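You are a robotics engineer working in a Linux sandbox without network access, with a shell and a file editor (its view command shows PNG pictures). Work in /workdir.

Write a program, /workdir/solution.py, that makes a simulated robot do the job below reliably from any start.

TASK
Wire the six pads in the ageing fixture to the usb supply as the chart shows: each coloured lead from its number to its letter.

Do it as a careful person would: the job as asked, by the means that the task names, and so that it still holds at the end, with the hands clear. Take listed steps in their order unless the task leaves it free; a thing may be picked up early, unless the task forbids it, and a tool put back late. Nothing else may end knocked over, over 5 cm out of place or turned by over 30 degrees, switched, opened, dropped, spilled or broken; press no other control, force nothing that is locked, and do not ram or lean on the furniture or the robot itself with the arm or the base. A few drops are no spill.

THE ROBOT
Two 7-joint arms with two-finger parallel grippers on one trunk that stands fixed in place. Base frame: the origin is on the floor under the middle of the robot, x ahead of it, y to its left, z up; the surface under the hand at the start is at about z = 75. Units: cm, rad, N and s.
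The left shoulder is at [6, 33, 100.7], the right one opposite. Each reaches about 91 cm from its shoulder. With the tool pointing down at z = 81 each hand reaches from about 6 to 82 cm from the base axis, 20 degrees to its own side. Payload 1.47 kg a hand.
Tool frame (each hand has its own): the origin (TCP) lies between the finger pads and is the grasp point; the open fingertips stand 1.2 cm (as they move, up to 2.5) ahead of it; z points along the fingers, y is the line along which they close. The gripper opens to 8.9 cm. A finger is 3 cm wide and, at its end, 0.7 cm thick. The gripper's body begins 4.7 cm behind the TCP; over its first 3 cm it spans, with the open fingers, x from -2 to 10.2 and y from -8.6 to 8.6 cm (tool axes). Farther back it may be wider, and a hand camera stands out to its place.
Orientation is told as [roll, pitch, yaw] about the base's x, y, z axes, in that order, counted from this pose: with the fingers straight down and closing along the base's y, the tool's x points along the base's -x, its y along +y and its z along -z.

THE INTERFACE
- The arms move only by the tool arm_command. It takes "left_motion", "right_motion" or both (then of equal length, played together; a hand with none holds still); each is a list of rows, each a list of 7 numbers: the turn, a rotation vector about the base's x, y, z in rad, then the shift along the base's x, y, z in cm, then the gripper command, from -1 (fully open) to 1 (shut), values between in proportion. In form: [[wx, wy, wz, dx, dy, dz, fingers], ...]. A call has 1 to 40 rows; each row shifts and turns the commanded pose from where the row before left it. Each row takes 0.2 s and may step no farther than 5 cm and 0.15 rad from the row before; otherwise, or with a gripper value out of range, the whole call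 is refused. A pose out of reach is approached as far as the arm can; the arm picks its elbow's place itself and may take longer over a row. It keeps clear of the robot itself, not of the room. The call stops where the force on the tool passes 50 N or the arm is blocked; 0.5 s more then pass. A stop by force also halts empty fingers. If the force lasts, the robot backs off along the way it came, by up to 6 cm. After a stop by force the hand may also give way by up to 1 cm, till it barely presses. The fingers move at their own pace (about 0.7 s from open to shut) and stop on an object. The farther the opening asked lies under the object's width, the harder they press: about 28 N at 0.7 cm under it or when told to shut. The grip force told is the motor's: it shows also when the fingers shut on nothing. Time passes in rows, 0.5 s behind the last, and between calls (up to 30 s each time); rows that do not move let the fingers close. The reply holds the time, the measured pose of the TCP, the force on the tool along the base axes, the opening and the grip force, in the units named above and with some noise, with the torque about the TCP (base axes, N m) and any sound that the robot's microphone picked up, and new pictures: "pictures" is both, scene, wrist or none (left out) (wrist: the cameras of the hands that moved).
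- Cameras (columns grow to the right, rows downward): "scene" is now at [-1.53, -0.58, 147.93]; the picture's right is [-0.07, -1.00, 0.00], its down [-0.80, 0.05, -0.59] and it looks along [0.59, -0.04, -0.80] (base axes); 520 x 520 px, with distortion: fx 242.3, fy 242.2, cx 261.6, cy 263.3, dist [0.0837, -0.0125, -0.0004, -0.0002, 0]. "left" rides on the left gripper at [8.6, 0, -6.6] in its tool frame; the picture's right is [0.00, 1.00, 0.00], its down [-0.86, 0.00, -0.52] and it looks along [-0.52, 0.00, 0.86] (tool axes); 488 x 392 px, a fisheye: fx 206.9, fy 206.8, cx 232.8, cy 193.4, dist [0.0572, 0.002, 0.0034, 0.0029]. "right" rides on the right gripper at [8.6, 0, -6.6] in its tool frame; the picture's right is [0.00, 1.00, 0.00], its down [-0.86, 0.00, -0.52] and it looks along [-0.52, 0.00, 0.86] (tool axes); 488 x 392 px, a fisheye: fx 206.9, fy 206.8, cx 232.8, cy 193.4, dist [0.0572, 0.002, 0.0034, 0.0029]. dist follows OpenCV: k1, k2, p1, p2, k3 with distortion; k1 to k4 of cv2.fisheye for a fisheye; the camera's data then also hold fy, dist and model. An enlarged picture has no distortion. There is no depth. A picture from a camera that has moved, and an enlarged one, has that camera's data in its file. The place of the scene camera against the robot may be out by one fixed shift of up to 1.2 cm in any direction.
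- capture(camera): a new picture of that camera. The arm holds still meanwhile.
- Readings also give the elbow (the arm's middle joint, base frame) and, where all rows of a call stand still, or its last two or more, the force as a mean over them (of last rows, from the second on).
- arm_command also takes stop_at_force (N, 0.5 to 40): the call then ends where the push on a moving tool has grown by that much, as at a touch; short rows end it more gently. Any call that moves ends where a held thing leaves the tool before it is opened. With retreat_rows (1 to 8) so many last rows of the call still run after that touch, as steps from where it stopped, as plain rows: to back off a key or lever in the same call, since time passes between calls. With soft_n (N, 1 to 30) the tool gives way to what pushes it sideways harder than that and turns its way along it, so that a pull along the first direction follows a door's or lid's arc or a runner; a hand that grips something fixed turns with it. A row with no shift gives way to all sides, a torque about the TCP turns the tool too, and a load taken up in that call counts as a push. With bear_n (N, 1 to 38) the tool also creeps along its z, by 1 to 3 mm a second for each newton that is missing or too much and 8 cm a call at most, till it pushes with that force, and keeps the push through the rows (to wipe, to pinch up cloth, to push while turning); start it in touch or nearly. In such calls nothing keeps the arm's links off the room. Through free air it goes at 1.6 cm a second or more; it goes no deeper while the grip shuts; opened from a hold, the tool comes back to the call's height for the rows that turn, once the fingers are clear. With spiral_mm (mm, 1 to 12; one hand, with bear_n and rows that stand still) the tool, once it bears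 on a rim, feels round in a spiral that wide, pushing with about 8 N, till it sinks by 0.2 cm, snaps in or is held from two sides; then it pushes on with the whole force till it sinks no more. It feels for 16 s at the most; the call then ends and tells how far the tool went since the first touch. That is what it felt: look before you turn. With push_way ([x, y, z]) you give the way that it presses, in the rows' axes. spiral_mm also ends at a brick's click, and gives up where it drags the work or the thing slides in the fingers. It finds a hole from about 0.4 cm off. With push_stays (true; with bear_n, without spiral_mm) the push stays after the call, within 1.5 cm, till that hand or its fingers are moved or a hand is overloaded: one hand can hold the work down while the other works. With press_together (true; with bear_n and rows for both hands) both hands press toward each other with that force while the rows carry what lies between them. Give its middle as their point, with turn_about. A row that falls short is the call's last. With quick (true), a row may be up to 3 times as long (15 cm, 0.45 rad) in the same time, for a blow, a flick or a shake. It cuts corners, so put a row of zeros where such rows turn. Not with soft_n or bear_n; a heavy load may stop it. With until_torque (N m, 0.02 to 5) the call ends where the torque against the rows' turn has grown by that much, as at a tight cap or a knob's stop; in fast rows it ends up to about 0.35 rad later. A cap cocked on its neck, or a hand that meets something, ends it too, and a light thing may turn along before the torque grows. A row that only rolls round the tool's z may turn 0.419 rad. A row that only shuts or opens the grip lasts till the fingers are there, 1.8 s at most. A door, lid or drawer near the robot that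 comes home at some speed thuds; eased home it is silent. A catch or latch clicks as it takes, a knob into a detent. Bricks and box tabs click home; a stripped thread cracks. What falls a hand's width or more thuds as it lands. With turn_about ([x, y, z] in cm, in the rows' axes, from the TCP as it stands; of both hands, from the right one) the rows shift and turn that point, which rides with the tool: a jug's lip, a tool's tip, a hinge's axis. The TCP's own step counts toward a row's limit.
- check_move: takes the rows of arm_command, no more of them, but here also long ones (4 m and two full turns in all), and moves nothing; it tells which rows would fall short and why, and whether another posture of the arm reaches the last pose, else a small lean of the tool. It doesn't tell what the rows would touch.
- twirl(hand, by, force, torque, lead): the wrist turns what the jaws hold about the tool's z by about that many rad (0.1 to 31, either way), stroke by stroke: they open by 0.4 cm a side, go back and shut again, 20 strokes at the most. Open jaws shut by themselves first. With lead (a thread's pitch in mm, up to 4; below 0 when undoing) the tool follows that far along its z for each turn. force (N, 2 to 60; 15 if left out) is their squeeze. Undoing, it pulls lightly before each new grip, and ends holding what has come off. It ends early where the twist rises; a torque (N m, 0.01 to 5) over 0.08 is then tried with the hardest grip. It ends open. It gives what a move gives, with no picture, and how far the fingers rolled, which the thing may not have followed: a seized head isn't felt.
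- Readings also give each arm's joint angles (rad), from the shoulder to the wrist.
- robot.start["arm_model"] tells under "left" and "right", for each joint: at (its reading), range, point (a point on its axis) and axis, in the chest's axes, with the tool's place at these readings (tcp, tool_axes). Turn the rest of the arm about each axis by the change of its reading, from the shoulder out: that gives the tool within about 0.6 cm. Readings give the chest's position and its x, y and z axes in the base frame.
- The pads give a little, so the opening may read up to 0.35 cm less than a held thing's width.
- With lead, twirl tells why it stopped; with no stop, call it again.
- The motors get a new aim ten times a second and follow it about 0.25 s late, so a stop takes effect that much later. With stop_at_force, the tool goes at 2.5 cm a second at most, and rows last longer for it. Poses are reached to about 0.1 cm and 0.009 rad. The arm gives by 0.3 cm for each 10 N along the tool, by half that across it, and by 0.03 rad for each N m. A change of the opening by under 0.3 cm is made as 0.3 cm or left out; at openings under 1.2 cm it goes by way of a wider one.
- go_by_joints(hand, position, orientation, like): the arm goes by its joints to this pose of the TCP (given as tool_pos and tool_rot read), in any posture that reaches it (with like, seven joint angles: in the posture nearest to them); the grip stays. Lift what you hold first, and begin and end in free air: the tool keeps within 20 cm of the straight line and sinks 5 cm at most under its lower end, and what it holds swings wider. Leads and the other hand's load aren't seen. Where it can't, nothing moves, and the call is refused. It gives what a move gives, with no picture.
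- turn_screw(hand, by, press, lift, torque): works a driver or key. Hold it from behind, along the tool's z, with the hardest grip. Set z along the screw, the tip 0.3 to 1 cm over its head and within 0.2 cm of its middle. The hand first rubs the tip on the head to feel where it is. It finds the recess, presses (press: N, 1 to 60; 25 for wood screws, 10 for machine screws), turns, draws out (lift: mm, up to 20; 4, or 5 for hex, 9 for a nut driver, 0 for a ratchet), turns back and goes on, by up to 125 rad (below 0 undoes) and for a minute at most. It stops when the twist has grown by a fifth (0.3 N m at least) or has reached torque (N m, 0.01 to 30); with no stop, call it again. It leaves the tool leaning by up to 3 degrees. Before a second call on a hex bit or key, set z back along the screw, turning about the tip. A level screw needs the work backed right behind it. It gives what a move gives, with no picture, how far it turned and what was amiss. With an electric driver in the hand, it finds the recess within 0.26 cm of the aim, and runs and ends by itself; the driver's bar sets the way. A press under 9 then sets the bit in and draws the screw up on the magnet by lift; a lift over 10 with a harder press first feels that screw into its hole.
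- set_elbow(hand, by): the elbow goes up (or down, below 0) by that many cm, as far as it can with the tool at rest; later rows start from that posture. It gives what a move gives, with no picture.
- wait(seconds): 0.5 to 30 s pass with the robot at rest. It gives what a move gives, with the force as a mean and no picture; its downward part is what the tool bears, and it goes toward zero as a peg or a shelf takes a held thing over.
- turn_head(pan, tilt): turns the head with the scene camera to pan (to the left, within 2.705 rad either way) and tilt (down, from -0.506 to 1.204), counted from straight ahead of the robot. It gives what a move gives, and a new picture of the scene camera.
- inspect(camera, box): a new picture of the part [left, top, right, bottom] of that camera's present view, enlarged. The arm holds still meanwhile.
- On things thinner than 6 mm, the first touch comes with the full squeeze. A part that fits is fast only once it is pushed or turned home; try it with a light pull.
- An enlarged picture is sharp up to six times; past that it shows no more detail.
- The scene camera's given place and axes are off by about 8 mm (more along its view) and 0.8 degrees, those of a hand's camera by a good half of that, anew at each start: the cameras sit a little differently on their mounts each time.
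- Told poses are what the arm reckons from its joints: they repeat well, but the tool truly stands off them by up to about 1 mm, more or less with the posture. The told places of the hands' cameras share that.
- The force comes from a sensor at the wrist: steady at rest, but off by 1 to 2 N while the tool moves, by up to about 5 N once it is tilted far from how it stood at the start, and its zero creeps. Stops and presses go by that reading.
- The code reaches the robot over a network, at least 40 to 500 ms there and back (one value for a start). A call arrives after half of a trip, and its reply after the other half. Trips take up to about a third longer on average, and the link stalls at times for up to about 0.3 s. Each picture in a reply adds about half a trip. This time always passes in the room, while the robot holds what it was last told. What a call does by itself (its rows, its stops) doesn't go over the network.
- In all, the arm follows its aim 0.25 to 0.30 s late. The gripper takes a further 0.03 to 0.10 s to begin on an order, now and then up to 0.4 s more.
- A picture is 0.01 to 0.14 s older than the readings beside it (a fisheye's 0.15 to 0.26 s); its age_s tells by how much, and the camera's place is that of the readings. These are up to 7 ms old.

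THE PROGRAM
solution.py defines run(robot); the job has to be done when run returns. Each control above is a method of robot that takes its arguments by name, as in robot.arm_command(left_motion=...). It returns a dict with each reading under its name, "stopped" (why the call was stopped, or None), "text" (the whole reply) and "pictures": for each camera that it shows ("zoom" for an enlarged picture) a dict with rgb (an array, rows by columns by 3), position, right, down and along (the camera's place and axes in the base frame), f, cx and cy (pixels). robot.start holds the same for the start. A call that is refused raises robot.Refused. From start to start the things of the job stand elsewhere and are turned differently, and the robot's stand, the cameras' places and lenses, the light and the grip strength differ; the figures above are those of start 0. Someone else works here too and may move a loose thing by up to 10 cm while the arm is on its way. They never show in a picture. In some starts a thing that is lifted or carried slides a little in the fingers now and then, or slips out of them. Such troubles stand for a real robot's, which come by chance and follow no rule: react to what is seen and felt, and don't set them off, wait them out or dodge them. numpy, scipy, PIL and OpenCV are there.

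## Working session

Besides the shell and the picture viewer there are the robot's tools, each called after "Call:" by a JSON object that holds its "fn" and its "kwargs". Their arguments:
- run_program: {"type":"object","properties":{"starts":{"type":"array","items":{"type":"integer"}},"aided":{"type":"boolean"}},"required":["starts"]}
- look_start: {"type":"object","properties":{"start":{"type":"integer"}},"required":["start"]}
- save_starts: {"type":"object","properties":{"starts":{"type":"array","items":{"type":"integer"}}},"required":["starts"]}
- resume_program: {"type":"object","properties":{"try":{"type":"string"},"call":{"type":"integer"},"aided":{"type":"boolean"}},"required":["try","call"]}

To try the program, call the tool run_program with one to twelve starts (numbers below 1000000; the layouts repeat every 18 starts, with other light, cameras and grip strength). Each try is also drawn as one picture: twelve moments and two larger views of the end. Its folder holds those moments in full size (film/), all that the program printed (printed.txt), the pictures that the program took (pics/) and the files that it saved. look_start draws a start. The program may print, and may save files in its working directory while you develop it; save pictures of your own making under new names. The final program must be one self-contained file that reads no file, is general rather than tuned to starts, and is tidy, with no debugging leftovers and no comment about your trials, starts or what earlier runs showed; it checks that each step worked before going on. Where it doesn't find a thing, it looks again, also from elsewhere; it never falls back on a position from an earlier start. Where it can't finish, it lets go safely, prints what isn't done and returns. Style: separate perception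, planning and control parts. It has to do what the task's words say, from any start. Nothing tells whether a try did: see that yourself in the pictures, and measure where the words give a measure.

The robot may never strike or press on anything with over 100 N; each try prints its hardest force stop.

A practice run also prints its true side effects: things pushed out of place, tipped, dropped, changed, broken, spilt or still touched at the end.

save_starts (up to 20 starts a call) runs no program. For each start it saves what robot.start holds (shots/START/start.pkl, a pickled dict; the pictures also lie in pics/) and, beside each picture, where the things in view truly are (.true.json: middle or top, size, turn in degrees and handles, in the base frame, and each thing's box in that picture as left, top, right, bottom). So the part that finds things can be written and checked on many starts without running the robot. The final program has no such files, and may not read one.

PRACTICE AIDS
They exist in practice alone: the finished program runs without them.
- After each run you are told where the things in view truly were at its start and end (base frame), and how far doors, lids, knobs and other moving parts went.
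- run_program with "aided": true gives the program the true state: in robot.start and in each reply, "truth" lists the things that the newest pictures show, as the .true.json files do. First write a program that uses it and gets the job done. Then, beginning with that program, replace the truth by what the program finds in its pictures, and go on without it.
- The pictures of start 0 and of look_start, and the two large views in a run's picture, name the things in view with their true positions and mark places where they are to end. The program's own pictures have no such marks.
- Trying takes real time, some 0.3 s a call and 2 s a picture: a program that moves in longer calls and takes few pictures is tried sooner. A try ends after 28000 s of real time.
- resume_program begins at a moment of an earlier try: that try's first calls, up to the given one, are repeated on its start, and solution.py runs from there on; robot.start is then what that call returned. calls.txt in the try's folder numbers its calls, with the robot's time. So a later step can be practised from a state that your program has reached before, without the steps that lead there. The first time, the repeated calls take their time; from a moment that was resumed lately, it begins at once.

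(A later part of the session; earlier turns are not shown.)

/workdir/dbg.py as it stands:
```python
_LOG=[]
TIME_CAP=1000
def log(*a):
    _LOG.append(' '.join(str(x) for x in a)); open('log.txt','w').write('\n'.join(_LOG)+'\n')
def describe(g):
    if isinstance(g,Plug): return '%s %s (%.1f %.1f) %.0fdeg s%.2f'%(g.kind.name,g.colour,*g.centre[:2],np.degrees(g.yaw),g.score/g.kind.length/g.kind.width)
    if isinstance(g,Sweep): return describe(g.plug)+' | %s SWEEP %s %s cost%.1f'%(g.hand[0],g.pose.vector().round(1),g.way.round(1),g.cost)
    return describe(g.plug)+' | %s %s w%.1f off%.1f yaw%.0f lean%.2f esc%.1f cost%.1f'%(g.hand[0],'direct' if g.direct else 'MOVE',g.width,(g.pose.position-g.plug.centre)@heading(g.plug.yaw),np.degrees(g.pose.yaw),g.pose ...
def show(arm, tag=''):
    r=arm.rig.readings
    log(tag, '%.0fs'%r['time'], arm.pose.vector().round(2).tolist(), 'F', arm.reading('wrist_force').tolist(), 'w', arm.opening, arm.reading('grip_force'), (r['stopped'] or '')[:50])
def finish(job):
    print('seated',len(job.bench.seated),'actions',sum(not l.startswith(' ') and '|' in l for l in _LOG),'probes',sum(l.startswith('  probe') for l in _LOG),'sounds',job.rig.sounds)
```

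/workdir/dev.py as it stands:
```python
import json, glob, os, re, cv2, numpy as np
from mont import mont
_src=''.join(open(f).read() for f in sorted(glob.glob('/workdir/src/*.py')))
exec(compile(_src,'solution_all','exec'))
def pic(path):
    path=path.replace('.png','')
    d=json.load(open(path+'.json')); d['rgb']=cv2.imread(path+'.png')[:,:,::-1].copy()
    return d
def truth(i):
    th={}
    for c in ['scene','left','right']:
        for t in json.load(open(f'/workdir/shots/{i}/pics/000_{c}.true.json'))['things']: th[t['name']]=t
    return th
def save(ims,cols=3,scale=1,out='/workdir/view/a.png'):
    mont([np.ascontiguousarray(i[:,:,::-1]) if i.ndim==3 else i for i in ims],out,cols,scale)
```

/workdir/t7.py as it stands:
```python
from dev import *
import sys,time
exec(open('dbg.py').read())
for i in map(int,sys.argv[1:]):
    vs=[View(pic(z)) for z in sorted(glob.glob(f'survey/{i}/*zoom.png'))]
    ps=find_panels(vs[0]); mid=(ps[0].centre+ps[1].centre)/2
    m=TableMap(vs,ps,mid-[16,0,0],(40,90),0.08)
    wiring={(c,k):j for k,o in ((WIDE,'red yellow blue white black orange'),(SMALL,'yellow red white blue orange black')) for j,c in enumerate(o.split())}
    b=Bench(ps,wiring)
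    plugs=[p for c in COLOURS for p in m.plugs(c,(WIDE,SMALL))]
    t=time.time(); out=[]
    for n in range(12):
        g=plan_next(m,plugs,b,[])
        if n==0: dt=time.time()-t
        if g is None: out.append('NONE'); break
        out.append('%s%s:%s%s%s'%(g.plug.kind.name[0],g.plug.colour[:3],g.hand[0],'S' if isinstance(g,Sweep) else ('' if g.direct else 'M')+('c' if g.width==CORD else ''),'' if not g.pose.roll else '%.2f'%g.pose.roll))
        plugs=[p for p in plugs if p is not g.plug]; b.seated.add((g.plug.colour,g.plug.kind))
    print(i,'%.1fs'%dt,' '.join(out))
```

Call:
{"fn": "run_program", "kwargs": {"starts": [0,3]}}

```text
start 0: the program ran to its end; ended at 1050 s after 436 calls; force stops 0; side effects: none; picture: runs/017_start0/film.png
truly, at the start (base frame, cm): red test lead middle [50.3, 7.9, 75.2]; wide red plug middle [52.2, -7.4, 75.4], turned -168.0 degrees; small red plug middle [56.3, -6.5, 75.4], turned -168.0 degrees; yellow test lead middle [35.0, -20.1, 75.2]; wide yellow plug middle [37.8, -4.8, 75.4], turned -18.0 degrees; small yellow plug middle [41.8, -6.1, 75.4], turned -18.0 degrees; blue test lead middle [57.2, -34.3, 75.2]; wide blue plug middle [54.6, -19.9, 75.4], turned 18.0 degrees; small blue plug middle [58.6, -18.6, 75.4], turned 18.0 degrees; white test lead middle [53.9, 22.0, 75.2]; wide white plug middle [54.0, 6.5, 75.4], turned -172.0 degrees; small white plug middle [58.2, 7.1, 75.4], turned -172.0 degrees; black test lead middle [37.7, 21.1, 75.2]; wide black plug middle [39.7, 5.7, 75.4], turned -165.0 degrees; small black plug middle [43.8, 6.8, 75.4], turned -165.0 degrees; orange test lead middle [40.1, -28.9, 75.2]
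truly, at the end (base frame, cm): red test lead middle [51.9, 3.3, 77.5]; wide red plug middle [62.1, 21.7, 79.2], turned -88.0 degrees; small red plug middle [62.0, -11.3, 79.1], turned 91.0 degrees; yellow test lead middle [46.2, 1.2, 75.9]; wide yellow plug middle [62.1, 17.2, 79.2], turned -90.0 degrees; small yellow plug middle [54.5, -11.3, 75.5], turned -49.0 degrees; blue test lead middle [53.1, -25.5, 75.8]; wide blue plug middle [42.6, -14.4, 75.6], turned 0.0 degrees; small blue plug middle [62.1, -20.2, 79.2], turned -91.0 degrees; white test lead middle [53.9, 22.4, 75.2]; wide white plug middle [54.4, 7.4, 75.4], turned -172.0 degrees; small white plug middle [58.2, 7.1, 75.4], turned -172.0 degrees; black test lead middle [39.2, -20.6, 71.9]; wide black plug middle [29.5, -16.3, 50.8], turned 130.0 degrees; small black plug middle [62.1, -29.2, 79.2], turned -91.0 degrees; orange test lead middle [55.4, -16.7, 77.5]
seated 7 actions 16 probes 14 sounds []

start 3: the program ran to its end; ended at 1067 s after 489 calls; force stops 1, the hardest at 50 N; side effects: none; picture: runs/017_start3/film.png
truly, at the start (base frame, cm): red test lead middle [34.7, 18.9, 75.3]; wide red plug middle [41.4, 5.3, 75.4], turned -146.0 degrees; small red plug middle [44.9, 7.7, 75.4], turned -146.0 degrees; yellow test lead middle [39.3, -29.7, 75.2]; wide yellow plug middle [32.1, -16.0, 75.4], turned 20.0 degrees; small yellow plug middle [36.1, -14.6, 75.4], turned 20.0 degrees; blue test lead middle [52.6, -21.6, 75.2]; wide blue plug middle [50.8, -6.9, 75.4], turned 13.0 degrees; small blue plug middle [54.9, -5.9, 75.4], turned 13.0 degrees; white test lead middle [54.8, 22.5, 75.2]; wide white plug middle [51.9, 7.3, 75.4], turned 177.0 degrees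; small white plug middle [56.1, 7.0, 75.4], turned 177.0 degrees; black test lead middle [44.0, 28.2, 75.2]; wide black plug middle [33.9, 16.4, 75.4], turned 147.0 degrees; small black plug middle [37.4, 14.1, 75.4], turned 147.0 degrees; orange test lead middle [38.2, -22.5, 75.3]
truly, at the end (base frame, cm): red test lead middle [46.2, 5.0, 78.1]; wide red plug middle [57.1, 21.7, 79.2], turned -90.0 degrees; small red plug middle [55.0, -15.9, 76.3], turned -83.0 degrees; yellow test lead middle [44.2, -24.4, 75.9]; wide yellow plug middle [32.1, -16.0, 75.4], turned 18.0 degrees; small yellow plug middle [57.1, -11.3, 79.2], turned -90.0 degrees; blue test lead middle [52.1, -6.3, 76.8]; wide blue plug middle [57.1, 12.7, 79.2], turned -90.0 degrees; small blue plug middle [57.1, -24.7, 79.2], turned -92.0 degrees; white test lead middle [49.3, -3.4, 75.8]; wide white plug middle [43.4, -4.0, 75.6], turned -154.0 degrees; small white plug middle [57.1, -20.1, 79.2], turned -94.0 degrees; black test lead middle [44.3, 27.8, 75.2]; wide black plug middle [36.4, 14.6, 75.4], turned 154.0 degrees; small black plug middle [37.8, 13.9, 75.4], turned 151.0 degrees; orange test lead middle [40.1, -21.7, 75.4]
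seated 6 actions 18 probes 25 sounds ['pop']
```

```bash
cd /workdir && cut -c1-170 runs/017_start0/log.txt | grep -v "carried" 
```

```text
[6, 4, 6, 5, 6, 5, 3, 5, 4, 4, 5, 5, 4, 4, 4] [Panel(centre=array([63.52711897, 10.49643183, 79.22009302]), yaw=np.float64(-0.0011739631805619498)), Panel(centre=array([ 
[6, 6] {'scene': [0.0027, -0.0078, 0.0094, -0.3464, -0.4965, 9.1366], 'left': [0.0061, -0.0021, -0.0044, -0.1163, 0.0021, -0.6647], 'right': [0.0002, -0.016, 0.0036, 0.59
58 seated 0 seen 11 small black (42.4 6.6) -73deg s1.34 | r direct w1.3 off-0.7 yaw-73 lean0.00 esc0.0 cost0.1 []
  close ['wide black (43.8 6.9) -73deg s0.61', 'small black (43.7 6.7) -75deg s1.26']
  plan small black (43.7 6.7) -75deg s1.26 | r direct w1.3 off-0.7 yaw-75 lean0.00 esc0.0 cost0.1
  down 0.01 84s [43.68, 7.32, 77.71, 0.0, -0.0, -1.31] F [0.0, 0.1, 0.0] w 1.96 0.1 
  grip 86s [43.68, 7.32, 77.72, 0.0, -0.0, -1.3] F [0.2, 0.1, 0.1] w 1.27 28.3 
  touch 0.19 True
  probe 0 0 [ 0.26  0.05 -0.01] [-11.    0.2   4.4] [-0.01  0.14 -0.01] 1.27
  push [ 0.3   0.03 -0.02] [-13.2   0.4   4.1] [-0.04  0.24 -0.02] []
  push [ 0.64  0.07 -0.02] [-9.8 -0.6  1. ] [0.01 0.24 0.  ] ['snap']
  pull [ 0.64  0.06 -0.01] [ 4.4  0.4 -7.5] []
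142 seated 1 seen 10 small orange (47.8 -11.4) 75deg s1.27 | r direct w1.3 off-0.7 yaw-285 lean0.00 esc0.0 cost2.2 []
  close ['wide orange (45.6 -14.3) 76deg s0.70', 'small orange (45.7 -14.1) 76deg s1.25']
  plan small orange (45.7 -14.1) 76deg s1.25 | r direct w1.3 off-0.7 yaw-284 lean0.00 esc0.0 cost0.5
  down -0.07 167s [45.44, -14.84, 77.63, 0.0, -0.0, -4.95] F [0.2, -0.2, 0.0] w 1.99 0.1 
  grip 169s [45.45, -14.83, 77.65, 0.0, -0.0, -4.95] F [0.5, 0.0, 0.1] w 1.31 27.9 
  touch 0.31 True
  probe 0 0 [0.21 0.04 0.03] [-9.5 -0.2  3.7] [-0.04  0.16 -0.02] 1.27
  push [0.28 0.07 0.01] [-13.3  -0.5   4.6] [-0.04  0.19 -0.01] []
  push [0.33 0.05 0.04] [-15.   -0.5   4.2] [-0.06  0.33 -0.02] []
  push [0.65 0.03 0.03] [-13.5  -0.1   1.6] [-0.04  0.31  0.  ] ['snap']
  pull [0.64 0.01 0.04] [ 5.8  3.  -9.8] []
215 seated 2 seen 9 wide yellow (40.6 -3.0) 70deg s1.28 | l direct w1.6 off-0.6 yaw70 lean0.00 esc0.0 cost0.8 []
  close ['wide yellow (41.8 -6.1) 67deg s0.75', 'small yellow (41.9 -5.9) 72deg s1.27']
  plan small yellow (41.9 -5.9) 72deg s1.27 | l direct w1.3 off-0.7 yaw72 lean0.00 esc0.0 cost0.1
  down 0.02 232s [41.65, -6.61, 77.72, -0.0, -0.0, 1.25] F [0.6, 0.1, -0.1] w 1.96 0.0 
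  grip 234s [41.65, -6.61, 77.73, -0.0, -0.0, 1.25] F [0.4, 0.1, -0.1] w 1.27 27.9 
  touch 1.53 True
  lay [48.7 -5.6 77.6  0.   0.   1.3]
  laid 269s [48.71, -5.66, 77.7, 0.0, 0.0, 1.26] F [0.5, 0.3, 0.0] w 1.31 27.9 stopped in row 7 (left hand): the force on the too
278 seated 2 seen 9 wide yellow (40.6 -2.8) 73deg s1.26 | l direct w1.6 off-0.6 yaw73 lean0.00 esc0.0 cost0.8 []
  close ['wide yellow (37.8 -4.6) 72deg s1.18', 'small yellow (37.8 -4.5) 64deg s1.22']
  plan wide yellow (37.8 -4.6) 72deg s1.18 | l direct w1.6 off-0.5 yaw72 lean0.00 esc0.0 cost0.1
  down 0.00 296s [37.58, -5.16, 77.7, -0.0, -0.0, 1.27] F [0.4, 0.0, -0.3] w 2.28 0.1 
  grip 298s [37.58, -5.16, 77.7, -0.0, -0.0, 1.27] F [0.4, 0.0, -0.4] w 1.63 28.0 
  touch 0.16 True
  probe 0 0 [ 0.33 -0.01 -0.02] [-7.8  0.   2.4] [0.   0.18 0.  ] 1.63
  push [ 0.42 -0.02 -0.02] [-11.7   0.5   4. ] [-0.02  0.22  0.01] []
  push [ 0.48 -0.02 -0.01] [-14.6   0.6   3.5] [0.03 0.28 0.02] []
  push [ 0.89 -0.01 -0.03] [-9.3  0.2  0.2] [-0.04  0.25  0.  ] ['snap']
  pull [ 0.89 -0.01 -0.02] [ 4.8 -3.  -6.7] []
349 seated 3 seen 8 small yellow (52.2 -2.1) 94deg s1.72 | l MOVE w1.3 off0.4 yaw94 lean0.00 esc0.0 cost7.7 []
  close ['small yellow (50.4 -4.0) 96deg s1.48']
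  plan small yellow (50.4 -4.0) 96deg s1.48 | l MOVE w1.3 off0.4 yaw96 lean0.00 esc0.0 cost7.2
  down 0.17 367s [50.47, -3.56, 77.87, -0.0, 0.0, 1.69] F [0.0, 0.5, 1.3] w 2.03 0.0 stopped in row 9 (left hand): the force on the too
  grip 369s [50.49, -3.57, 77.91, -0.0, 0.0, 1.69] F [0.1, 0.7, 2.2] w 1.27 28.2 
  lay [47.4  0.5 77.6  0.   0.   1.7]
  laid 382s [47.44, 0.44, 77.9, 0.0, -0.0, 1.68] F [0.5, 0.5, 0.2] w 1.27 27.7 stopped in row 6 (left hand): the force on the too
389 seated 3 seen 8 small blue (59.4 -15.2) 108deg s0.61 | r direct w1.3 off-0.7 yaw-252 lean-0.25 esc0.0 cost1.4 []
  close ['wide blue (58.5 -18.4) 111deg s0.62', 'small blue (58.4 -18.3) 108deg s1.16']
  plan small blue (58.4 -18.3) 108deg s1.16 | r direct w1.3 off-0.7 yaw-252 lean-0.17 esc0.0 cost1.3
  down 0.02 414s [58.37, -19.02, 77.77, -0.17, -0.01, -4.39] F [0.2, 0.0, 0.2] w 1.99 0.1 stopped in row 9 (right hand): the force on the to
  grip 415s [58.35, -19.04, 77.76, -0.17, -0.01, -4.39] F [0.0, -0.4, -0.1] w 1.37 27.7 
  touch 0.28 True
  probe 0 0 [0.15 0.06 0.06] [-12.1  -1.9   5.1] [-0.06  0.14 -0.05] 1.31
  push [0.19 0.04 0.04] [-14.   -1.1   4.5] [-0.08  0.23 -0.03] []
  push [0.27 0.04 0.06] [-17.5  -0.9   4.2] [-0.07  0.33 -0.02] []
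  push [0.3  0.02 0.01] [-20.   -1.1   3.7] [-0.07  0.41 -0.03] []
  push [0.76 0.05 0.02] [-16.2   0.1   0.7] [-0.02  0.36  0.01] ['snap']
  pull [0.7  0.   0.06] [  7.1   4.3 -10.5] []
461 seated 4 seen 7 wide blue (55.8 -16.5) 97deg s0.74 | l MOVE w1.6 off1.2 yaw97 lean0.00 esc2.5 cost6.9 []
  close ['wide blue (54.5 -19.7) 103deg s1.02']
477 seated 4 seen 7 wide red (53.5 -4.9) -79deg s1.08 | l direct w1.6 off-0.5 yaw281 lean0.00 esc0.0 cost5.4 []
  close ['wide red (52.2 -7.5) -81deg s1.39', 'small red (52.1 -7.4) 106deg s1.20']
  plan wide red (52.2 -7.5) -81deg s1.39 | l direct w1.6 off-0.6 yaw279 lean0.00 esc0.0 cost0.8
  down -0.05 502s [52.0, -6.97, 77.65, 0.0, -0.0, 4.88] F [0.7, 0.2, -0.3] w 2.32 0.0 
  grip 503s [52.0, -6.96, 77.67, 0.0, -0.0, 4.88] F [0.8, 0.2, -0.4] w 1.63 27.7 
  touch 0.23 True
  probe 0 0 [ 0.34 -0.02  0.01] [-8.1  0.6  3.2] [-0.05  0.22  0.  ] 1.63
  push [ 0.42 -0.03 -0.01] [-11.2   1.3   2.8] [-0.03  0.29  0.01] []
  push [ 0.48 -0.03 -0.  ] [-14.2   2.1   2.5] [-0.02  0.37  0.03] []
  push [ 0.9  -0.03 -0.01] [-10.5   0.3   0.3] [-0.06  0.35  0.02] ['snap']
  pull [0.87 0.   0.01] [ 6.9 -3.4 -7.3] []
558 seated 5 seen 6 small red (59.3 -3.4) -58deg s1.05 | r direct w1.3 off-0.7 yaw-58 lean0.17 esc0.0 cost4.4 []
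  close ['small red (58.3 -5.7) -60deg s1.41']
  plan small red (58.3 -5.7) -60deg s1.41 | r direct w1.3 off-0.7 yaw-60 lean0.17 esc0.0 cost0.8
  down -0.02 577s [57.69, -5.22, 77.73, 0.17, 0.0, -1.05] F [0.2, 0.1, 0.0] w 1.77 0.1 stopped in row 10 (right hand): the force on the t
  grip 579s [57.68, -5.21, 77.74, 0.17, -0.0, -1.05] F [0.1, 0.0, -0.1] w 1.37 27.5 
  touch 0.03 True
  probe 0 0 [0.2  0.06 0.01] [-9.6 -1.3  3.6] [-0.04  0.1  -0.05] 1.31
  push [0.21 0.07 0.  ] [-12.6  -1.1   3.7] [-0.05  0.19 -0.05] []
  push [ 0.28  0.08 -0.05] [-16.   -1.5   3.5] [-0.07  0.33 -0.04] []
  push [ 0.34  0.05 -0.05] [-20.1  -2.2   3.9] [-0.05  0.36 -0.05] []
  push [ 0.72  0.06 -0.05] [-14.6   0.2  -1.2] [0.   0.31 0.02] ['snap']
  pull [ 0.72  0.04 -0.04] [ 4.4  3.4 -7.6] []
620 seated 6 seen 5 wide blue (55.8 -16.5) 97deg s0.75 | l MOVE w1.6 off1.2 yaw97 lean0.00 esc2.5 cost9.9 []
  close ['wide blue (54.5 -19.7) 103deg s1.01']
636 seated 6 seen 5 small yellow (53.3 2.5) 77deg s1.10 | l MOVE w0.4 off-4.0 yaw67 lean0.00 esc6.0 cost9.9 []
  close ['small yellow (51.8 1.2) 77deg s1.21']
  plan small yellow (51.8 1.2) 77deg s1.21 | l MOVE w1.3 off1.6 yaw77 lean0.00 esc2.5 cost9.9
  down 0.17 651s [52.19, 2.7, 77.87, 0.0, 0.0, 1.35] F [0.8, 0.1, 0.6] w 2.03 0.0 stopped in row 9 (left hand): the force on the too
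  grip 653s [52.18, 2.71, 77.88, 0.0, 0.0, 1.35] F [0.9, 0.5, -0.2] w 1.31 27.5 
  lay [47.2  3.8 77.6  0.   0.   1.3]
  laid 666s [47.22, 3.83, 77.85, -0.0, 0.0, 1.35] F [1.2, 0.2, -0.1] w 1.31 27.4 stopped in row 5 (left hand): the force on the too
674 seated 6 seen 5 wide orange (47.8 -8.9) 117deg s1.12 | l direct w1.6 off-0.6 yaw117 lean0.00 esc2.5 cost4.5 []
  close ['wide orange (45.4 -11.3) 116deg s1.10']
  plan wide orange (45.4 -11.3) 116deg s1.10 | l direct w1.6 off-0.6 yaw116 lean0.00 esc0.0 cost0.2
  down -0.03 689s [45.65, -11.88, 77.67, -0.0, -0.0, 2.02] F [0.9, 0.2, -0.6] w 2.32 0.0 
  grip 691s [45.65, -11.88, 77.69, -0.0, -0.0, 2.02] F [1.0, 0.2, -0.5] w 1.63 27.7 
  touch 0.09 True
  probe 0 0 [ 0.24 -0.04 -0.01] [-8.   2.5  2. ] [-0.02  0.26  0.05] 1.63
  push [ 0.39 -0.05 -0.02] [-9.9  2.7  2.6] [0.03 0.32 0.06] []
  push [ 0.46 -0.04 -0.01] [-13.7   3.2   3.7] [0.03 0.36 0.08] []
  push [ 0.49 -0.03 -0.04] [-15.4   2.6   3.2] [0.02 0.41 0.06] []
  push [ 0.93  0.   -0.06] [-11.2  -0.1  -0.3] [-0.02  0.39  0.01] ['snap']
  pull [ 0.92 -0.   -0.05] [ 4.1 -5.7 -5.8] []
735 seated 7 seen 4 small yellow (49.1 3.3) 83deg s1.11 | l MOVE w0.4 off-4.5 yaw71 lean0.00 esc6.0 cost10.0 []
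  close ['small yellow (47.3 2.1) 83deg s1.36']
  plan small yellow (47.3 2.1) 83deg s1.36 | l MOVE w1.3 off-0.7 yaw83 lean0.00 esc0.0 cost5.7
  down 0.16 750s [47.24, 1.41, 77.86, 0.0, 0.0, 1.45] F [0.9, 0.4, 0.6] w 2.03 0.1 stopped in row 9 (left hand): the force on the too
  grip 752s [47.24, 1.4, 77.88, 0.0, 0.0, 1.45] F [1.3, -0.1, 0.2] w 1.31 28.1 
  lay [50.2 -7.6 77.6  0.   0.   1.5]
  laid 767s [50.2, -7.53, 77.87, 0.0, 0.0, 1.45] F [1.3, 0.3, 0.0] w 1.27 27.7 stopped in row 6 (left hand): the force on the too
775 seated 7 seen 4 small yellow (52.7 -4.2) 62deg s1.24 | l MOVE w0.4 off-4.0 yaw36 lean0.00 esc6.0 cost10.1 []
  close ['small yellow (51.3 -6.3) 63deg s1.39']
  plan small yellow (51.3 -6.3) 63deg s1.39 | l MOVE w1.3 off-0.7 yaw63 lean0.00 esc0.0 cost5.8
  down 0.20 795s [51.04, -6.94, 77.9, 0.0, 0.0, 1.1] F [1.4, -0.1, 0.5] w 1.99 0.1 stopped in row 8 (left hand): the force on the too
  grip 797s [50.99, -6.93, 77.9, 0.0, 0.0, 1.1] F [0.9, 0.2, -0.4] w 1.31 26.0 
  lay [ 52.9 -11.9  77.6   0.    0.    1.1]
  laid 810s [52.87, -11.91, 77.87, 0.0, 0.0, 1.1] F [0.5, 0.4, 0.0] w 1.31 26.0 stopped in row 6 (left hand): the force on the too
819 seated 7 seen 4 wide blue (55.8 -16.2) 101deg s0.63 | r MOVE w1.6 off-0.9 yaw-259 lean0.00 esc2.5 cost5.9 []
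  close ['wide blue (54.3 -19.5) 103deg s0.95']
  plan wide blue (54.3 -19.5) 103deg s0.95 | r MOVE w1.6 off-0.5 yaw-257 lean0.00 esc2.5 cost5.7
  down 0.26 842s [54.57, -20.04, 77.96, 0.0, -0.01, -4.49] F [-0.4, 0.2, 1.8] w 2.28 0.0 stopped in row 8 (right hand): the force on the to
  grip 844s [54.57, -20.02, 78.01, 0.0, -0.01, -4.49] F [-0.5, 0.3, 1.8] w 1.63 28.4 
  lay [ 48.5 -17.   77.6   0.    0.   -4.5]
  laid 859s [48.44, -17.11, 78.11, -0.0, 0.0, -4.49] F [-0.5, -0.5, 1.3] w 1.63 27.8 stopped in row 4 (right hand): the force on the to
869 seated 7 seen 4 wide blue (50.6 -13.8) 115deg s1.03 | l direct w1.6 off-0.6 yaw115 lean0.00 esc2.5 cost0.2 []
  close ['wide blue (48.4 -16.7) 113deg s1.11']
  plan wide blue (48.4 -16.7) 113deg s1.11 | l direct w1.6 off-0.6 yaw113 lean0.00 esc2.5 cost0.5
  down 0.09 888s [48.65, -17.29, 77.79, 0.0, -0.0, 1.98] F [0.9, 0.1, -0.6] w 2.32 0.0 
  grip 890s [48.66, -17.28, 77.72, 0.0, -0.0, 1.98] F [1.2, 0.3, -0.2] w 1.67 27.5 
  touch 0.13 True
  probe 0 0 [ 0.24 -0.03 -0.02] [-9.5  1.7  3.8] [-0.03  0.26  0.02] 1.67
  push [ 0.24 -0.03 -0.01] [-12.9   2.2   4.1] [0.   0.36 0.01] []
  push [ 0.25 -0.04 -0.03] [-17.9   2.3   4.7] [ 0.02  0.48 -0.01] []
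  push [ 0.26 -0.04 -0.02] [-21.6   3.1   5.1] [ 0.03  0.49 -0.01] []
  push [ 0.5  -0.02 -0.07] [-19.5   1.1   1.3] [ 0.05  0.59 -0.03] []
  push [ 0.53 -0.03 -0.09] [-23.1   1.2   2.6] [ 0.04  0.63 -0.03] []
  touch 0.03 True
  probe 0 -0.25 [ 0.01 -0.01 -0.22] [-13.5   2.1   5.3] [0.   0.38 0.11] 1.63
  probe 0 0.25 [ 0.23 -0.02  0.17] [-9.   1.1  2.4] [-0.03  0.36  0.01] 1.63
  push [ 0.24 -0.03  0.16] [-12.9   1.8   3.8] [-0.01  0.4   0.05] []
  push [ 0.36 -0.04  0.13] [-16.1   1.8   4. ] [-0.07  0.48  0.07] []
  push [ 0.38 -0.04  0.12] [-19.6   2.7   4.4] [-0.09  0.57  0.08] []
  push [ 0.39 -0.04  0.14] [-22.7   2.4   4.4] [-0.13  0.65  0.09] []
  push [ 0.52 -0.02  0.08] [-26.4   1.9   3.9] [-0.03  0.73  0.04] []
  touch 0.07 True
  probe 0.17 0 [-0.02  0.15 -0.12] [-12.8   1.6   3.6] [-0.01  0.42  0.1 ] 1.63
  probe -0.17 0 [ 0.04 -0.14  0.01] [-14.1   3.7   6. ] [-0.03  0.4   0.01] 1.63
  probe 0 -0.5 [ 0.02 -0.13 -0.75] [-12.    1.3   2.4] [-0.04  0.42  0.02] 1.63
  probe 0 0.5 [ 0.26 -0.03  0.32] [-7.3  0.7  0.4] [-0.05  0.35  0.01] 1.63
  push [ 0.27 -0.03  0.31] [-14.5   2.2   3.7] [-0.03  0.44  0.06] []
  push [ 0.27 -0.03  0.31] [-17.7   1.9   3.8] [-0.05  0.51  0.07] []
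  push [ 0.27 -0.05  0.33] [-22.3   2.9   5.8] [-0.01  0.57  0.1 ] []
  push [ 0.28 -0.06  0.32] [-26.8   2.8   4.9] [-0.03  0.71  0.15] []
  touch 0.04 True
  lay [ 43.7 -15.2  77.6   0.    0.    2. ]
  laid 1040s [43.65, -15.29, 77.93, 0.0, 0.0, 1.98] F [1.1, 0.1, -0.6] w 1.63 27.6 stopped in row 5 (left hand): the force on the too
```

```bash
cd /workdir && cut -c1-150 runs/017_start3/log.txt | grep -v "carried.* $" | grep -v "  push\|  close" ; sed -n 2p runs/017_start3/log.txt
```

```text
[6, 5, 5, 5, 5, 6, 4, 6, 4, 5, 6, 5, 5, 6, 5] [Panel(centre=array([58.44010795, 10.46289431, 79.21675985]), yaw=np.float64(0.0041928591186009756)), Pa
[6, 6] {'scene': [-0.003, -0.0015, 0.0073, 0.0965, 0.104, -1.7975], 'left': [-0.0005, -0.0021, -0.0025, -0.2574, 0.1849, -0.1645], 'right': [-0.0009, 
60 seated 0 seen 12 small blue (54.9 -5.9) 102deg s1.40 | r direct w1.3 off-0.7 yaw-258 lean-0.17 esc0.0 cost1.1 []
  plan small blue (54.8 -5.8) 103deg s1.35 | r direct w1.3 off-0.7 yaw-257 lean-0.17 esc0.0 cost1.2
  down 0.02 86s [54.65, -6.57, 77.77, -0.17, 0.0, -4.49] F [-0.1, -0.1, 0.7] w 1.96 0.2 stopped in row 9 (right hand): the force on the to
  grip 87s [54.64, -6.58, 77.77, -0.17, 0.0, -4.49] F [-0.2, -0.3, 0.5] w 1.37 27.9 
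  touch 0.23 True
  probe 0 0 [ 0.06 -0.01  0.03] [-13.   -0.8   6.1] [-0.01  0.19  0.01] 1.32
  probe 0 -0.25 [ 0.    0.02 -0.4 ] [-14.1  -1.    4.2] [-0.03  0.26  0.01] 1.32
  probe 0 0.25 [ 0.15 -0.05  0.11] [-8.8 -0.4  1.6] [0.   0.2  0.01] 1.32
  touch 0.02 True
  probe 0.17 0 [ 0.01  0.15 -0.03] [-12.1  -0.8   4.5] [ 0.    0.26 -0.04] 1.29
  probe -0.17 0 [ 0.01 -0.11 -0.16] [-11.9  -1.3   3.3] [-0.02  0.27 -0.02] 1.29
  probe 0 -0.5 [ 0.03  0.05 -0.59] [-10.7  -1.7   4.3] [-0.01  0.17 -0.03] 1.29
  probe 0 0.5 [ 0.16 -0.03  0.26] [-7.1  0.2 -0.6] [0.01 0.27 0.01] 1.29
  pull [ 0.67 -0.11  0.25] [  3.4   1.3 -11.2] []
195 seated 1 seen 11 wide white (52.0 7.4) -91deg s1.26 | r MOVE w1.6 off-0.6 yaw-91 lean0.00 esc0.0 cost6.9 []
  plan wide white (52.0 7.3) -93deg s1.37 | r MOVE w1.6 off-0.6 yaw-93 lean0.09 esc0.0 cost5.5
  down 0.00 213s [51.87, 7.92, 77.68, 0.09, -0.0, -1.61] F [0.1, 0.0, 0.2] w 2.04 0.1 stopped in row 9 (right hand): the force on the to
  grip 215s [51.87, 7.91, 77.68, 0.09, -0.0, -1.61] F [0.0, -0.2, -0.1] w 1.68 28.3 
  lay [48.1  0.9 77.6  0.   0.  -1.6]
  laid 229s [48.12, 0.77, 77.77, 0.0, 0.0, -1.62] F [0.1, 0.1, 0.2] w 1.68 27.3 stopped in row 6 (right hand): the force on the to
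236 seated 1 seen 11 small white (56.3 6.9) -101deg s1.15 | r SWEEP [56.1 10.3 77.5  0.5  0.  -1.6] [-4.8 -0.  -0. ] cost1.2 []
  down 0.25 256s [56.12, 10.38, 77.7, 0.5, -0.0, -1.57] F [-1.0, 0.0, 1.9] w 0.0 23.5 stopped in row 9 (right hand): the force on the to
  swept 261s [51.35, 10.31, 77.68, 0.5, -0.0, -1.57] F [-0.7, 0.1, -0.1] w 0.0 22.8 
269 seated 1 seen 11 small white (55.9 6.8) -106deg s1.16 | r SWEEP [56.1  7.6 77.5  0.5  0.  -1.6] [-4.8 -0.  -0. ] cost2.4 []
  down 0.72 289s [55.68, 7.55, 78.17, 0.5, 0.0, -1.57] F [-0.6, 0.1, 0.4] w 0.0 23.1 stopped in row 5 (right hand): the force on the to
295 seated 1 seen 11 small white (55.9 6.8) -106deg s1.16 | r SWEEP [56.1  8.7 77.5  0.5  0.  -1.6] [-4.8 -0.  -0. ] cost2.8 []
  down 0.71 311s [55.8, 8.67, 78.16, 0.5, 0.0, -1.57] F [-0.7, 0.1, 0.0] w 0.0 22.4 stopped in row 5 (right hand): the force on the to
318 seated 1 seen 11 small white (55.9 6.8) -106deg s1.15 | r SWEEP [56.1 10.2 77.5  0.5  0.  -1.6] [-4.8 -0.  -0. ] cost4.2 []
  down 0.33 334s [56.06, 10.23, 77.78, 0.5, 0.0, -1.56] F [-1.0, 0.3, 1.2] w 0.0 22.4 stopped in row 8 (right hand): the force on the to
341 seated 1 seen 11 small white (56.1 6.6) -102deg s1.17 | r SWEEP [56.1  7.4 77.5  0.5  0.  -1.6] [-4.8 -0.  -0. ] cost5.4 []
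  down 0.71 358s [55.83, 7.37, 78.16, 0.5, 0.0, -1.56] F [-0.9, 0.3, 0.4] w 0.0 23.1 stopped in row 5 (right hand): the force on the to
364 seated 1 seen 11 small white (56.1 6.6) -101deg s1.17 | r SWEEP [56.1  8.5 77.5  0.5  0.  -1.6] [-4.8 -0.  -0. ] cost5.8 []
  down 0.71 383s [55.8, 8.57, 78.16, 0.5, 0.0, -1.57] F [-0.6, 0.1, 0.5] w 0.0 22.6 stopped in row 6 (right hand): the force on the to
390 seated 1 seen 11 small white (56.1 6.6) -101deg s1.17 | r SWEEP [56.1 10.  77.5  0.5  0.  -1.6] [-4.8 -0.  -0. ] cost7.2 []
  down 0.30 410s [55.96, 10.14, 77.75, 0.5, -0.0, -1.57] F [-1.3, 0.4, 1.8] w 0.0 23.0 stopped in row 9 (right hand): the force on the to
  swept 414s [51.13, 10.08, 77.8, 0.5, -0.0, -1.56] F [-0.8, 0.3, 0.4] w 0.0 22.8 
423 seated 1 seen 11 small white (53.8 6.6) -114deg s1.19 | r direct w1.3 off-0.7 yaw-114 lean0.25 esc0.0 cost1.7 []
  plan small white (53.8 6.5) -115deg s1.32 | r direct w1.3 off-0.7 yaw-115 lean0.25 esc0.0 cost1.2
  down 0.04 445s [53.51, 7.41, 77.85, 0.25, 0.01, -2.0] F [-0.9, 0.4, 0.6] w 1.99 0.1 stopped in row 9 (right hand): the force on the to
  grip 446s [53.51, 7.53, 78.22, 0.25, 0.01, -2.0] F [-0.5, 0.3, 1.4] w 0.0 22.7 stopped in row 1 (right hand): the force on the to
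454 seated 1 seen 11 small white (54.1 6.5) -114deg s1.18 | r direct w1.3 off-0.7 yaw-114 lean0.25 esc0.0 cost4.5 []
  plan small white (54.0 6.4) -114deg s1.32 | r direct w1.3 off-0.7 yaw-114 lean0.25 esc0.0 cost4.2
  down 0.02 474s [53.74, 7.29, 77.83, 0.25, 0.0, -1.99] F [-1.0, 0.5, 0.8] w 1.99 0.0 stopped in row 9 (right hand): the force on the to
  grip 476s [53.75, 7.45, 78.16, 0.25, 0.0, -1.99] F [-1.6, 1.0, 5.2] w 0.0 22.6 
484 seated 1 seen 11 small white (54.6 6.4) -112deg s1.17 | r MOVE w1.3 off0.4 yaw-112 lean0.25 esc0.0 cost7.9 []
  plan small white (54.5 6.3) -113deg s1.31 | r MOVE w1.3 off0.5 yaw-113 lean0.25 esc0.0 cost7.3
  down 0.02 505s [53.79, 6.12, 77.83, 0.24, 0.0, -1.97] F [-0.8, 0.2, 1.2] w 1.99 0.0 stopped in row 9 (right hand): the force on the to
  grip 506s [53.79, 6.12, 77.83, 0.24, 0.0, -1.97] F [-0.4, 0.1, 1.0] w 1.37 28.2 
  lay [45.4 -7.1 77.6  0.   0.  -2. ]
  laid 523s [45.41, -7.07, 78.07, -0.0, 0.0, -1.97] F [-0.4, 0.4, 0.7] w 1.37 28.1 stopped in row 5 (right hand): the force on the to
531 seated 1 seen 11 wide blue (50.9 -7.0) 101deg s1.43 | l direct w1.6 off-0.5 yaw101 lean0.00 esc0.0 cost0.2 []
  plan wide blue (50.7 -7.0) 103deg s1.37 | l direct w1.6 off-0.5 yaw103 lean0.00 esc0.0 cost0.2
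  down -0.03 550s [50.79, -7.52, 77.67, 0.01, 0.0, 1.8] F [0.4, -0.7, -0.1] w 2.27 0.2 
  grip 551s [50.8, -7.52, 77.69, 0.01, 0.0, 1.8] F [0.4, -0.4, 0.2] w 1.65 28.0 
  touch 0.08 True
  probe 0 0 [ 0.26 -0.   -0.02] [-9.9  1.4  2.5] [0.12 0.14 0.05] 1.65
  pull [ 0.91 -0.   -0.01] [ 4.8 -2.8 -7.6] []
598 seated 2 seen 10 small white (45.6 -6.6) -117deg s1.32 | r direct w1.3 off-0.7 yaw-117 lean0.00 esc0.0 cost0.7 []
  plan small white (45.4 -6.6) -112deg s1.38 | r direct w1.3 off-0.7 yaw-112 lean0.00 esc0.0 cost0.3
  down -0.08 616s [45.64, -5.94, 77.62, -0.0, 0.0, -1.95] F [0.0, -0.1, 0.3] w 2.04 0.0 
  grip 618s [45.66, -5.94, 77.63, -0.0, 0.0, -1.95] F [0.0, 0.0, 0.3] w 1.29 27.9 
  touch -0.00 True
  probe 0 0 [0.07 0.02 0.14] [-11.9  -0.9   5.1] [-0.05  0.08 -0.01] 1.29
  probe 0 -0.25 [ 0.01 -0.   -0.35] [-12.4  -0.5   4.2] [-0.02  0.08 -0.05] 1.29
  probe 0 0.25 [ 0.12 -0.02  0.14] [-9.   0.   1.1] [-0.03  0.14 -0.01] 1.29
  pull [ 0.62 -0.09  0.09] [  5.6   2.4 -13.5] []
672 seated 3 seen 9 small red (45.0 7.6) -55deg s1.52 | r direct w1.3 off-0.7 yaw-55 lean0.00 esc0.0 cost0.5 []
  plan small red (45.1 7.6) -56deg s1.41 | r direct w1.3 off-0.7 yaw-56 lean0.00 esc2.5 cost0.4
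  down 0.21 693s [44.63, 8.19, 77.91, -0.0, 0.0, -0.98] F [-0.7, 0.1, 1.4] w 1.99 0.1 stopped in row 8 (right hand): the force on the to
  grip 695s [44.63, 8.19, 77.91, -0.0, 0.0, -0.98] F [-0.4, 0.0, 1.0] w 1.32 27.6 
  touch -0.00 True
  probe 0 0 [ 0.06  0.04 -0.04] [-13.5  -1.7   5.7] [-0.01  0.15 -0.02] 1.29
  probe 0 -0.25 [-0.01  0.03 -0.41] [-11.9  -1.    4.2] [-0.06  0.15 -0.06] 1.29
  probe 0 0.25 [0.01 0.09 0.1 ] [-11.5  -0.8   3.6] [0.   0.15 0.02] 1.29
  probe 0.17 0 [ 0.02  0.23 -0.15] [-11.5  -1.    3. ] [0.   0.15 0.  ] 1.29
  probe -0.17 0 [ 0.15 -0.15 -0.04] [-10.5  -0.7   3.3] [-0.01  0.14 -0.02] 1.29
  pull [ 0.68 -0.12 -0.04] [ 2.6  2.6 -6. ] []
773 seated 4 seen 7 wide red (41.3 5.0) -35deg s1.34 | l direct w1.6 off-0.6 yaw-35 lean0.00 esc0.0 cost0.5 []
  plan wide red (41.3 4.8) -36deg s1.34 | l direct w1.6 off-0.5 yaw-36 lean0.00 esc0.0 cost0.1
  down -0.05 791s [40.86, 5.07, 77.65, 0.0, -0.0, -0.63] F [0.0, -0.5, -0.4] w 2.32 0.1 
  grip 793s [40.85, 5.07, 77.64, 0.0, -0.0, -0.63] F [-0.2, -0.5, -0.2] w 1.65 27.6 
  touch 0.32 True
  probe 0 0 [ 0.25 -0.02 -0.03] [-9.6  1.1  4.5] [0.13 0.04 0.06] 1.65
  pull [ 0.91 -0.02  0.  ] [ 3.2 -1.1 -6.8] []
838 seated 5 seen 6 small yellow (36.1 -14.6) 109deg s1.60 | l direct w1.3 off-1.4 yaw109 lean0.00 esc2.5 cost1.5 []
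  plan small yellow (35.9 -14.5) 111deg s1.43 | l direct w1.3 off-0.7 yaw111 lean0.00 esc0.0 cost0.5
  down 0.14 857s [36.22, -15.25, 77.84, 0.01, -0.0, 1.93] F [-0.2, -0.5, 1.0] w 2.04 0.1 stopped in row 9 (left hand): the force on the too
  grip 858s [36.21, -15.25, 77.86, 0.01, -0.0, 1.93] F [-0.3, -0.8, 0.3] w 1.32 27.6 
  touch -0.09 True
  probe 0 0 [ 0.14 -0.1  -0.01] [-8.   2.2  2.1] [0.16 0.13 0.08] 1.32
  pull [ 0.7  -0.09  0.03] [ 1.  -5.2 -4.3] []
901 seated 6 seen 5 wide white (47.7 -1.1) -73deg s1.23 | r direct w1.6 off-1.2 yaw-73 lean0.00 esc0.0 cost2.9 []
  plan wide white (47.6 -1.1) -73deg s1.34 | r direct w1.6 off-0.6 yaw-73 lean0.00 esc0.0 cost0.8
  down 0.06 916s [47.5, -0.52, 77.76, 0.0, 0.0, -1.28] F [0.4, -0.3, 0.6] w 2.27 0.1 
  grip 918s [47.5, -0.52, 77.77, 0.0, 0.0, -1.28] F [0.3, 0.0, 0.9] w 1.65 27.9 
  touch 0.19 True
  probe 0 0 [0.2  0.04 0.03] [-7.4 -2.2  1.8] [-0.04  0.08 -0.05] 1.65
  pull [ 0.88 -0.04 -0.  ] [ 2.2  6.4 -6.9] ['pop']
  touch -0.02 True
  probe 0 -0.25 [ 0.05  0.05 -0.2 ] [-11.5  -3.5   4.2] [-0.14  0.19 -0.15] 1.65
  probe 0 0.25 [ 0.27  0.01 -0.01] [-6.3 -1.  -0.5] [-0.04  0.21 -0.01] 1.65
  pull [ 0.91  0.   -0.  ] [ 0.4  3.9 -4.8] ['pop']
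  touch 0.04 True
  probe 0.17 0 [ 0.    0.36 -0.12] [-11.5  -2.6   2.8] [-0.05  0.19 -0.02] 1.65
  probe -0.17 0 [ 0.26 -0.05 -0.02] [-6.8 -1.1  2.2] [ 0.    0.05 -0.01] 1.65
  pull [ 0.9  -0.05  0.  ] [ 2.3  6.  -4.9] ['pop']
  touch -0.03 True
  probe 0 -0.5 [ 0.03  0.11 -0.61] [-9.8 -1.8  2.4] [-0.08  0.13 -0.09] 1.65
  probe 0 0.5 [0.02 0.06 0.36] [-9.7 -2.2  2. ] [-0.09  0.15 -0.11] 1.65
  lay [43.5 -3.6 77.6  0.   0.  -1.3]
  laid 1058s [43.44, -3.49, 77.75, -0.0, 0.0, -1.28] F [0.1, 0.3, 0.3] w 1.65 28.1 stopped in row 6 (right hand): the force on the to
[6, 6] {'scene': [-0.003, -0.0015, 0.0073, 0.0965, 0.104, -1.7975], 'left': [-0.0005, -0.0021, -0.0025, -0.2574, 0.1849, -0.1645], 'right': [-0.0009, 0.0009, -0.0041, -0.3327, 0.449, -0.3435]} 0.017526983335459247
```

```bash
cd /workdir && awk '/^901 /,0' runs/017_start3/log.txt | cut -c1-150 | head -30; awk '/^60 /,/^195 /' runs/017_start3/log.txt | grep "push\|probe\|pull"|cut -c1-150; grep -n -i "50 N\|force stop" runs/017_start3/calls.txt | head; head -5 runs/017_start3/calls.txt; rm -f view/a.png; python3 ov.py 017_start3 1 3 11 14 16 18
```

```text
901 seated 6 seen 5 wide white (47.7 -1.1) -73deg s1.23 | r direct w1.6 off-1.2 yaw-73 lean0.00 esc0.0 cost2.9 []
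  close ['wide white (47.6 -1.1) -73deg s1.34']
  plan wide white (47.6 -1.1) -73deg s1.34 | r direct w1.6 off-0.6 yaw-73 lean0.00 esc0.0 cost0.8
  down 0.06 916s [47.5, -0.52, 77.76, 0.0, 0.0, -1.28] F [0.4, -0.3, 0.6] w 2.27 0.1 
  grip 918s [47.5, -0.52, 77.77, 0.0, 0.0, -1.28] F [0.3, 0.0, 0.9] w 1.65 27.9 
  carried 922s [47.42, -0.57, 83.94, 0.0, 0.0, -1.28] F [0.3, -0.4, 0.1] w 1.65 27.7 
  carried 928s [54.18, 8.21, 83.97, 0.0, 0.0, 0.0] F [0.0, -0.2, 0.1] w 1.65 27.8 
  touch 0.19 True
  probe 0 0 [0.2  0.04 0.03] [-7.4 -2.2  1.8] [-0.04  0.08 -0.05] 1.65
  push [0.25 0.03 0.03] [-11.   -3.5   3. ] [-0.07  0.16 -0.07] ['pop']
  push [ 0.41  0.02 -0.01] [-12.4  -2.7   1.8] [-0.05  0.24 -0.06] ['pop']
  push [0.47 0.01 0.01] [-14.7  -3.4   2.7] [-0.07  0.29 -0.08] ['pop']
  push [0.5  0.01 0.  ] [-15.8  -2.3   1.5] [-0.03  0.35 -0.04] ['pop']
  push [ 0.89 -0.02 -0.01] [-13.6  -1.2   0.4] [ 0.02  0.3  -0.07] ['pop', 'snap']
  pull [ 0.88 -0.04 -0.  ] [ 2.2  6.4 -6.9] ['pop']
  touch -0.02 True
  probe 0 -0.25 [ 0.05  0.05 -0.2 ] [-11.5  -3.5   4.2] [-0.14  0.19 -0.15] 1.65
  probe 0 0.25 [ 0.27  0.01 -0.01] [-6.3 -1.  -0.5] [-0.04  0.21 -0.01] 1.65
  push [ 0.31 -0.01 -0.01] [-11.   -3.1   1.9] [-0.11  0.22 -0.05] ['pop']
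  push [ 0.42  0.   -0.02] [-11.1  -1.6   0.3] [-0.07  0.26 -0.03] ['pop']
  push [ 0.51 -0.    0.01] [-14.6  -3.5   1.5] [-0.05  0.31 -0.07] ['pop']
  push [ 0.9   0.   -0.01] [-9.1  0.4 -1. ] [0.02 0.23 0.01] ['pop', 'snap']
  pull [ 0.91  0.   -0.  ] [ 0.4  3.9 -4.8] ['pop']
  touch 0.04 True
  probe 0.17 0 [ 0.    0.36 -0.12] [-11.5  -2.6   2.8] [-0.05  0.19 -0.02] 1.65
  probe -0.17 0 [ 0.26 -0.05 -0.02] [-6.8 -1.1  2.2] [ 0.    0.05 -0.01] 1.65
  push [ 0.35 -0.03 -0.01] [-8.3 -1.3  1.1] [-0.02  0.15 -0.01] ['pop']
  push [0.41 0.   0.  ] [-11.5  -1.1   1.8] [-0.04  0.17 -0.02] ['pop']
  push [ 0.48 -0.01 -0.01] [-14.1  -2.1   3. ] [-0.06  0.21 -0.04] ['pop']
  push [ 0.91 -0.04  0.  ] [-9.8  0.1  0.2] [-0.03  0.18 -0.01] ['pop', 'snap']
  probe 0 0 [ 0.06 -0.01  0.03] [-13.   -0.8   6.1] [-0.01  0.19  0.01] 1.32
  probe 0 -0.25 [ 0.    0.02 -0.4 ] [-14.1  -1.    4.2] [-0.03  0.26  0.01] 1.32
  probe 0 0.25 [ 0.15 -0.05  0.11] [-8.8 -0.4  1.6] [0.   0.2  0.01] 1.32
  push [ 0.25 -0.05  0.11] [-11.5  -1.4   2.8] [-0.03  0.28 -0.02] []
  push [ 0.28 -0.07  0.11] [-14.9  -1.2   3.1] [-0.07  0.35  0.  ] []
  push [ 0.27 -0.1   0.1 ] [-18.5  -1.4   5.2] [-0.08  0.42  0.01] []
  push [ 0.29 -0.09  0.09] [-23.3  -0.3   4.4] [-0.09  0.53  0.01] []
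  probe 0.17 0 [ 0.01  0.15 -0.03] [-12.1  -0.8   4.5] [ 0.    0.26 -0.04] 1.29
  probe -0.17 0 [ 0.01 -0.11 -0.16] [-11.9  -1.3   3.3] [-0.02  0.27 -0.02] 1.29
  probe 0 -0.5 [ 0.03  0.05 -0.59] [-10.7  -1.7   4.3] [-0.01  0.17 -0.03] 1.29
  probe 0 0.5 [ 0.16 -0.03  0.26] [-7.1  0.2 -0.6] [0.01 0.27 0.01] 1.29
  push [ 0.25 -0.04  0.25] [-12.   -1.5   2.8] [ 0.    0.29 -0.02] []
  push [ 0.35 -0.07  0.24] [-15.2  -0.6   3.4] [ 0.02  0.37 -0.01] []
  push [ 0.39 -0.06  0.24] [-17.8  -1.3   3. ] [-0.05  0.4  -0.02] []
  push [ 0.68 -0.07  0.2 ] [-16.    0.1   0.8] [-0.01  0.34  0.  ] ['snap']
  pull [ 0.67 -0.11  0.25] [  3.4   1.3 -11.2] []
1 2.6 s arm_command
2 6.5 s arm_command
3 6.9 s inspect
4 7.6 s inspect
5 8.2 s inspect
19
```

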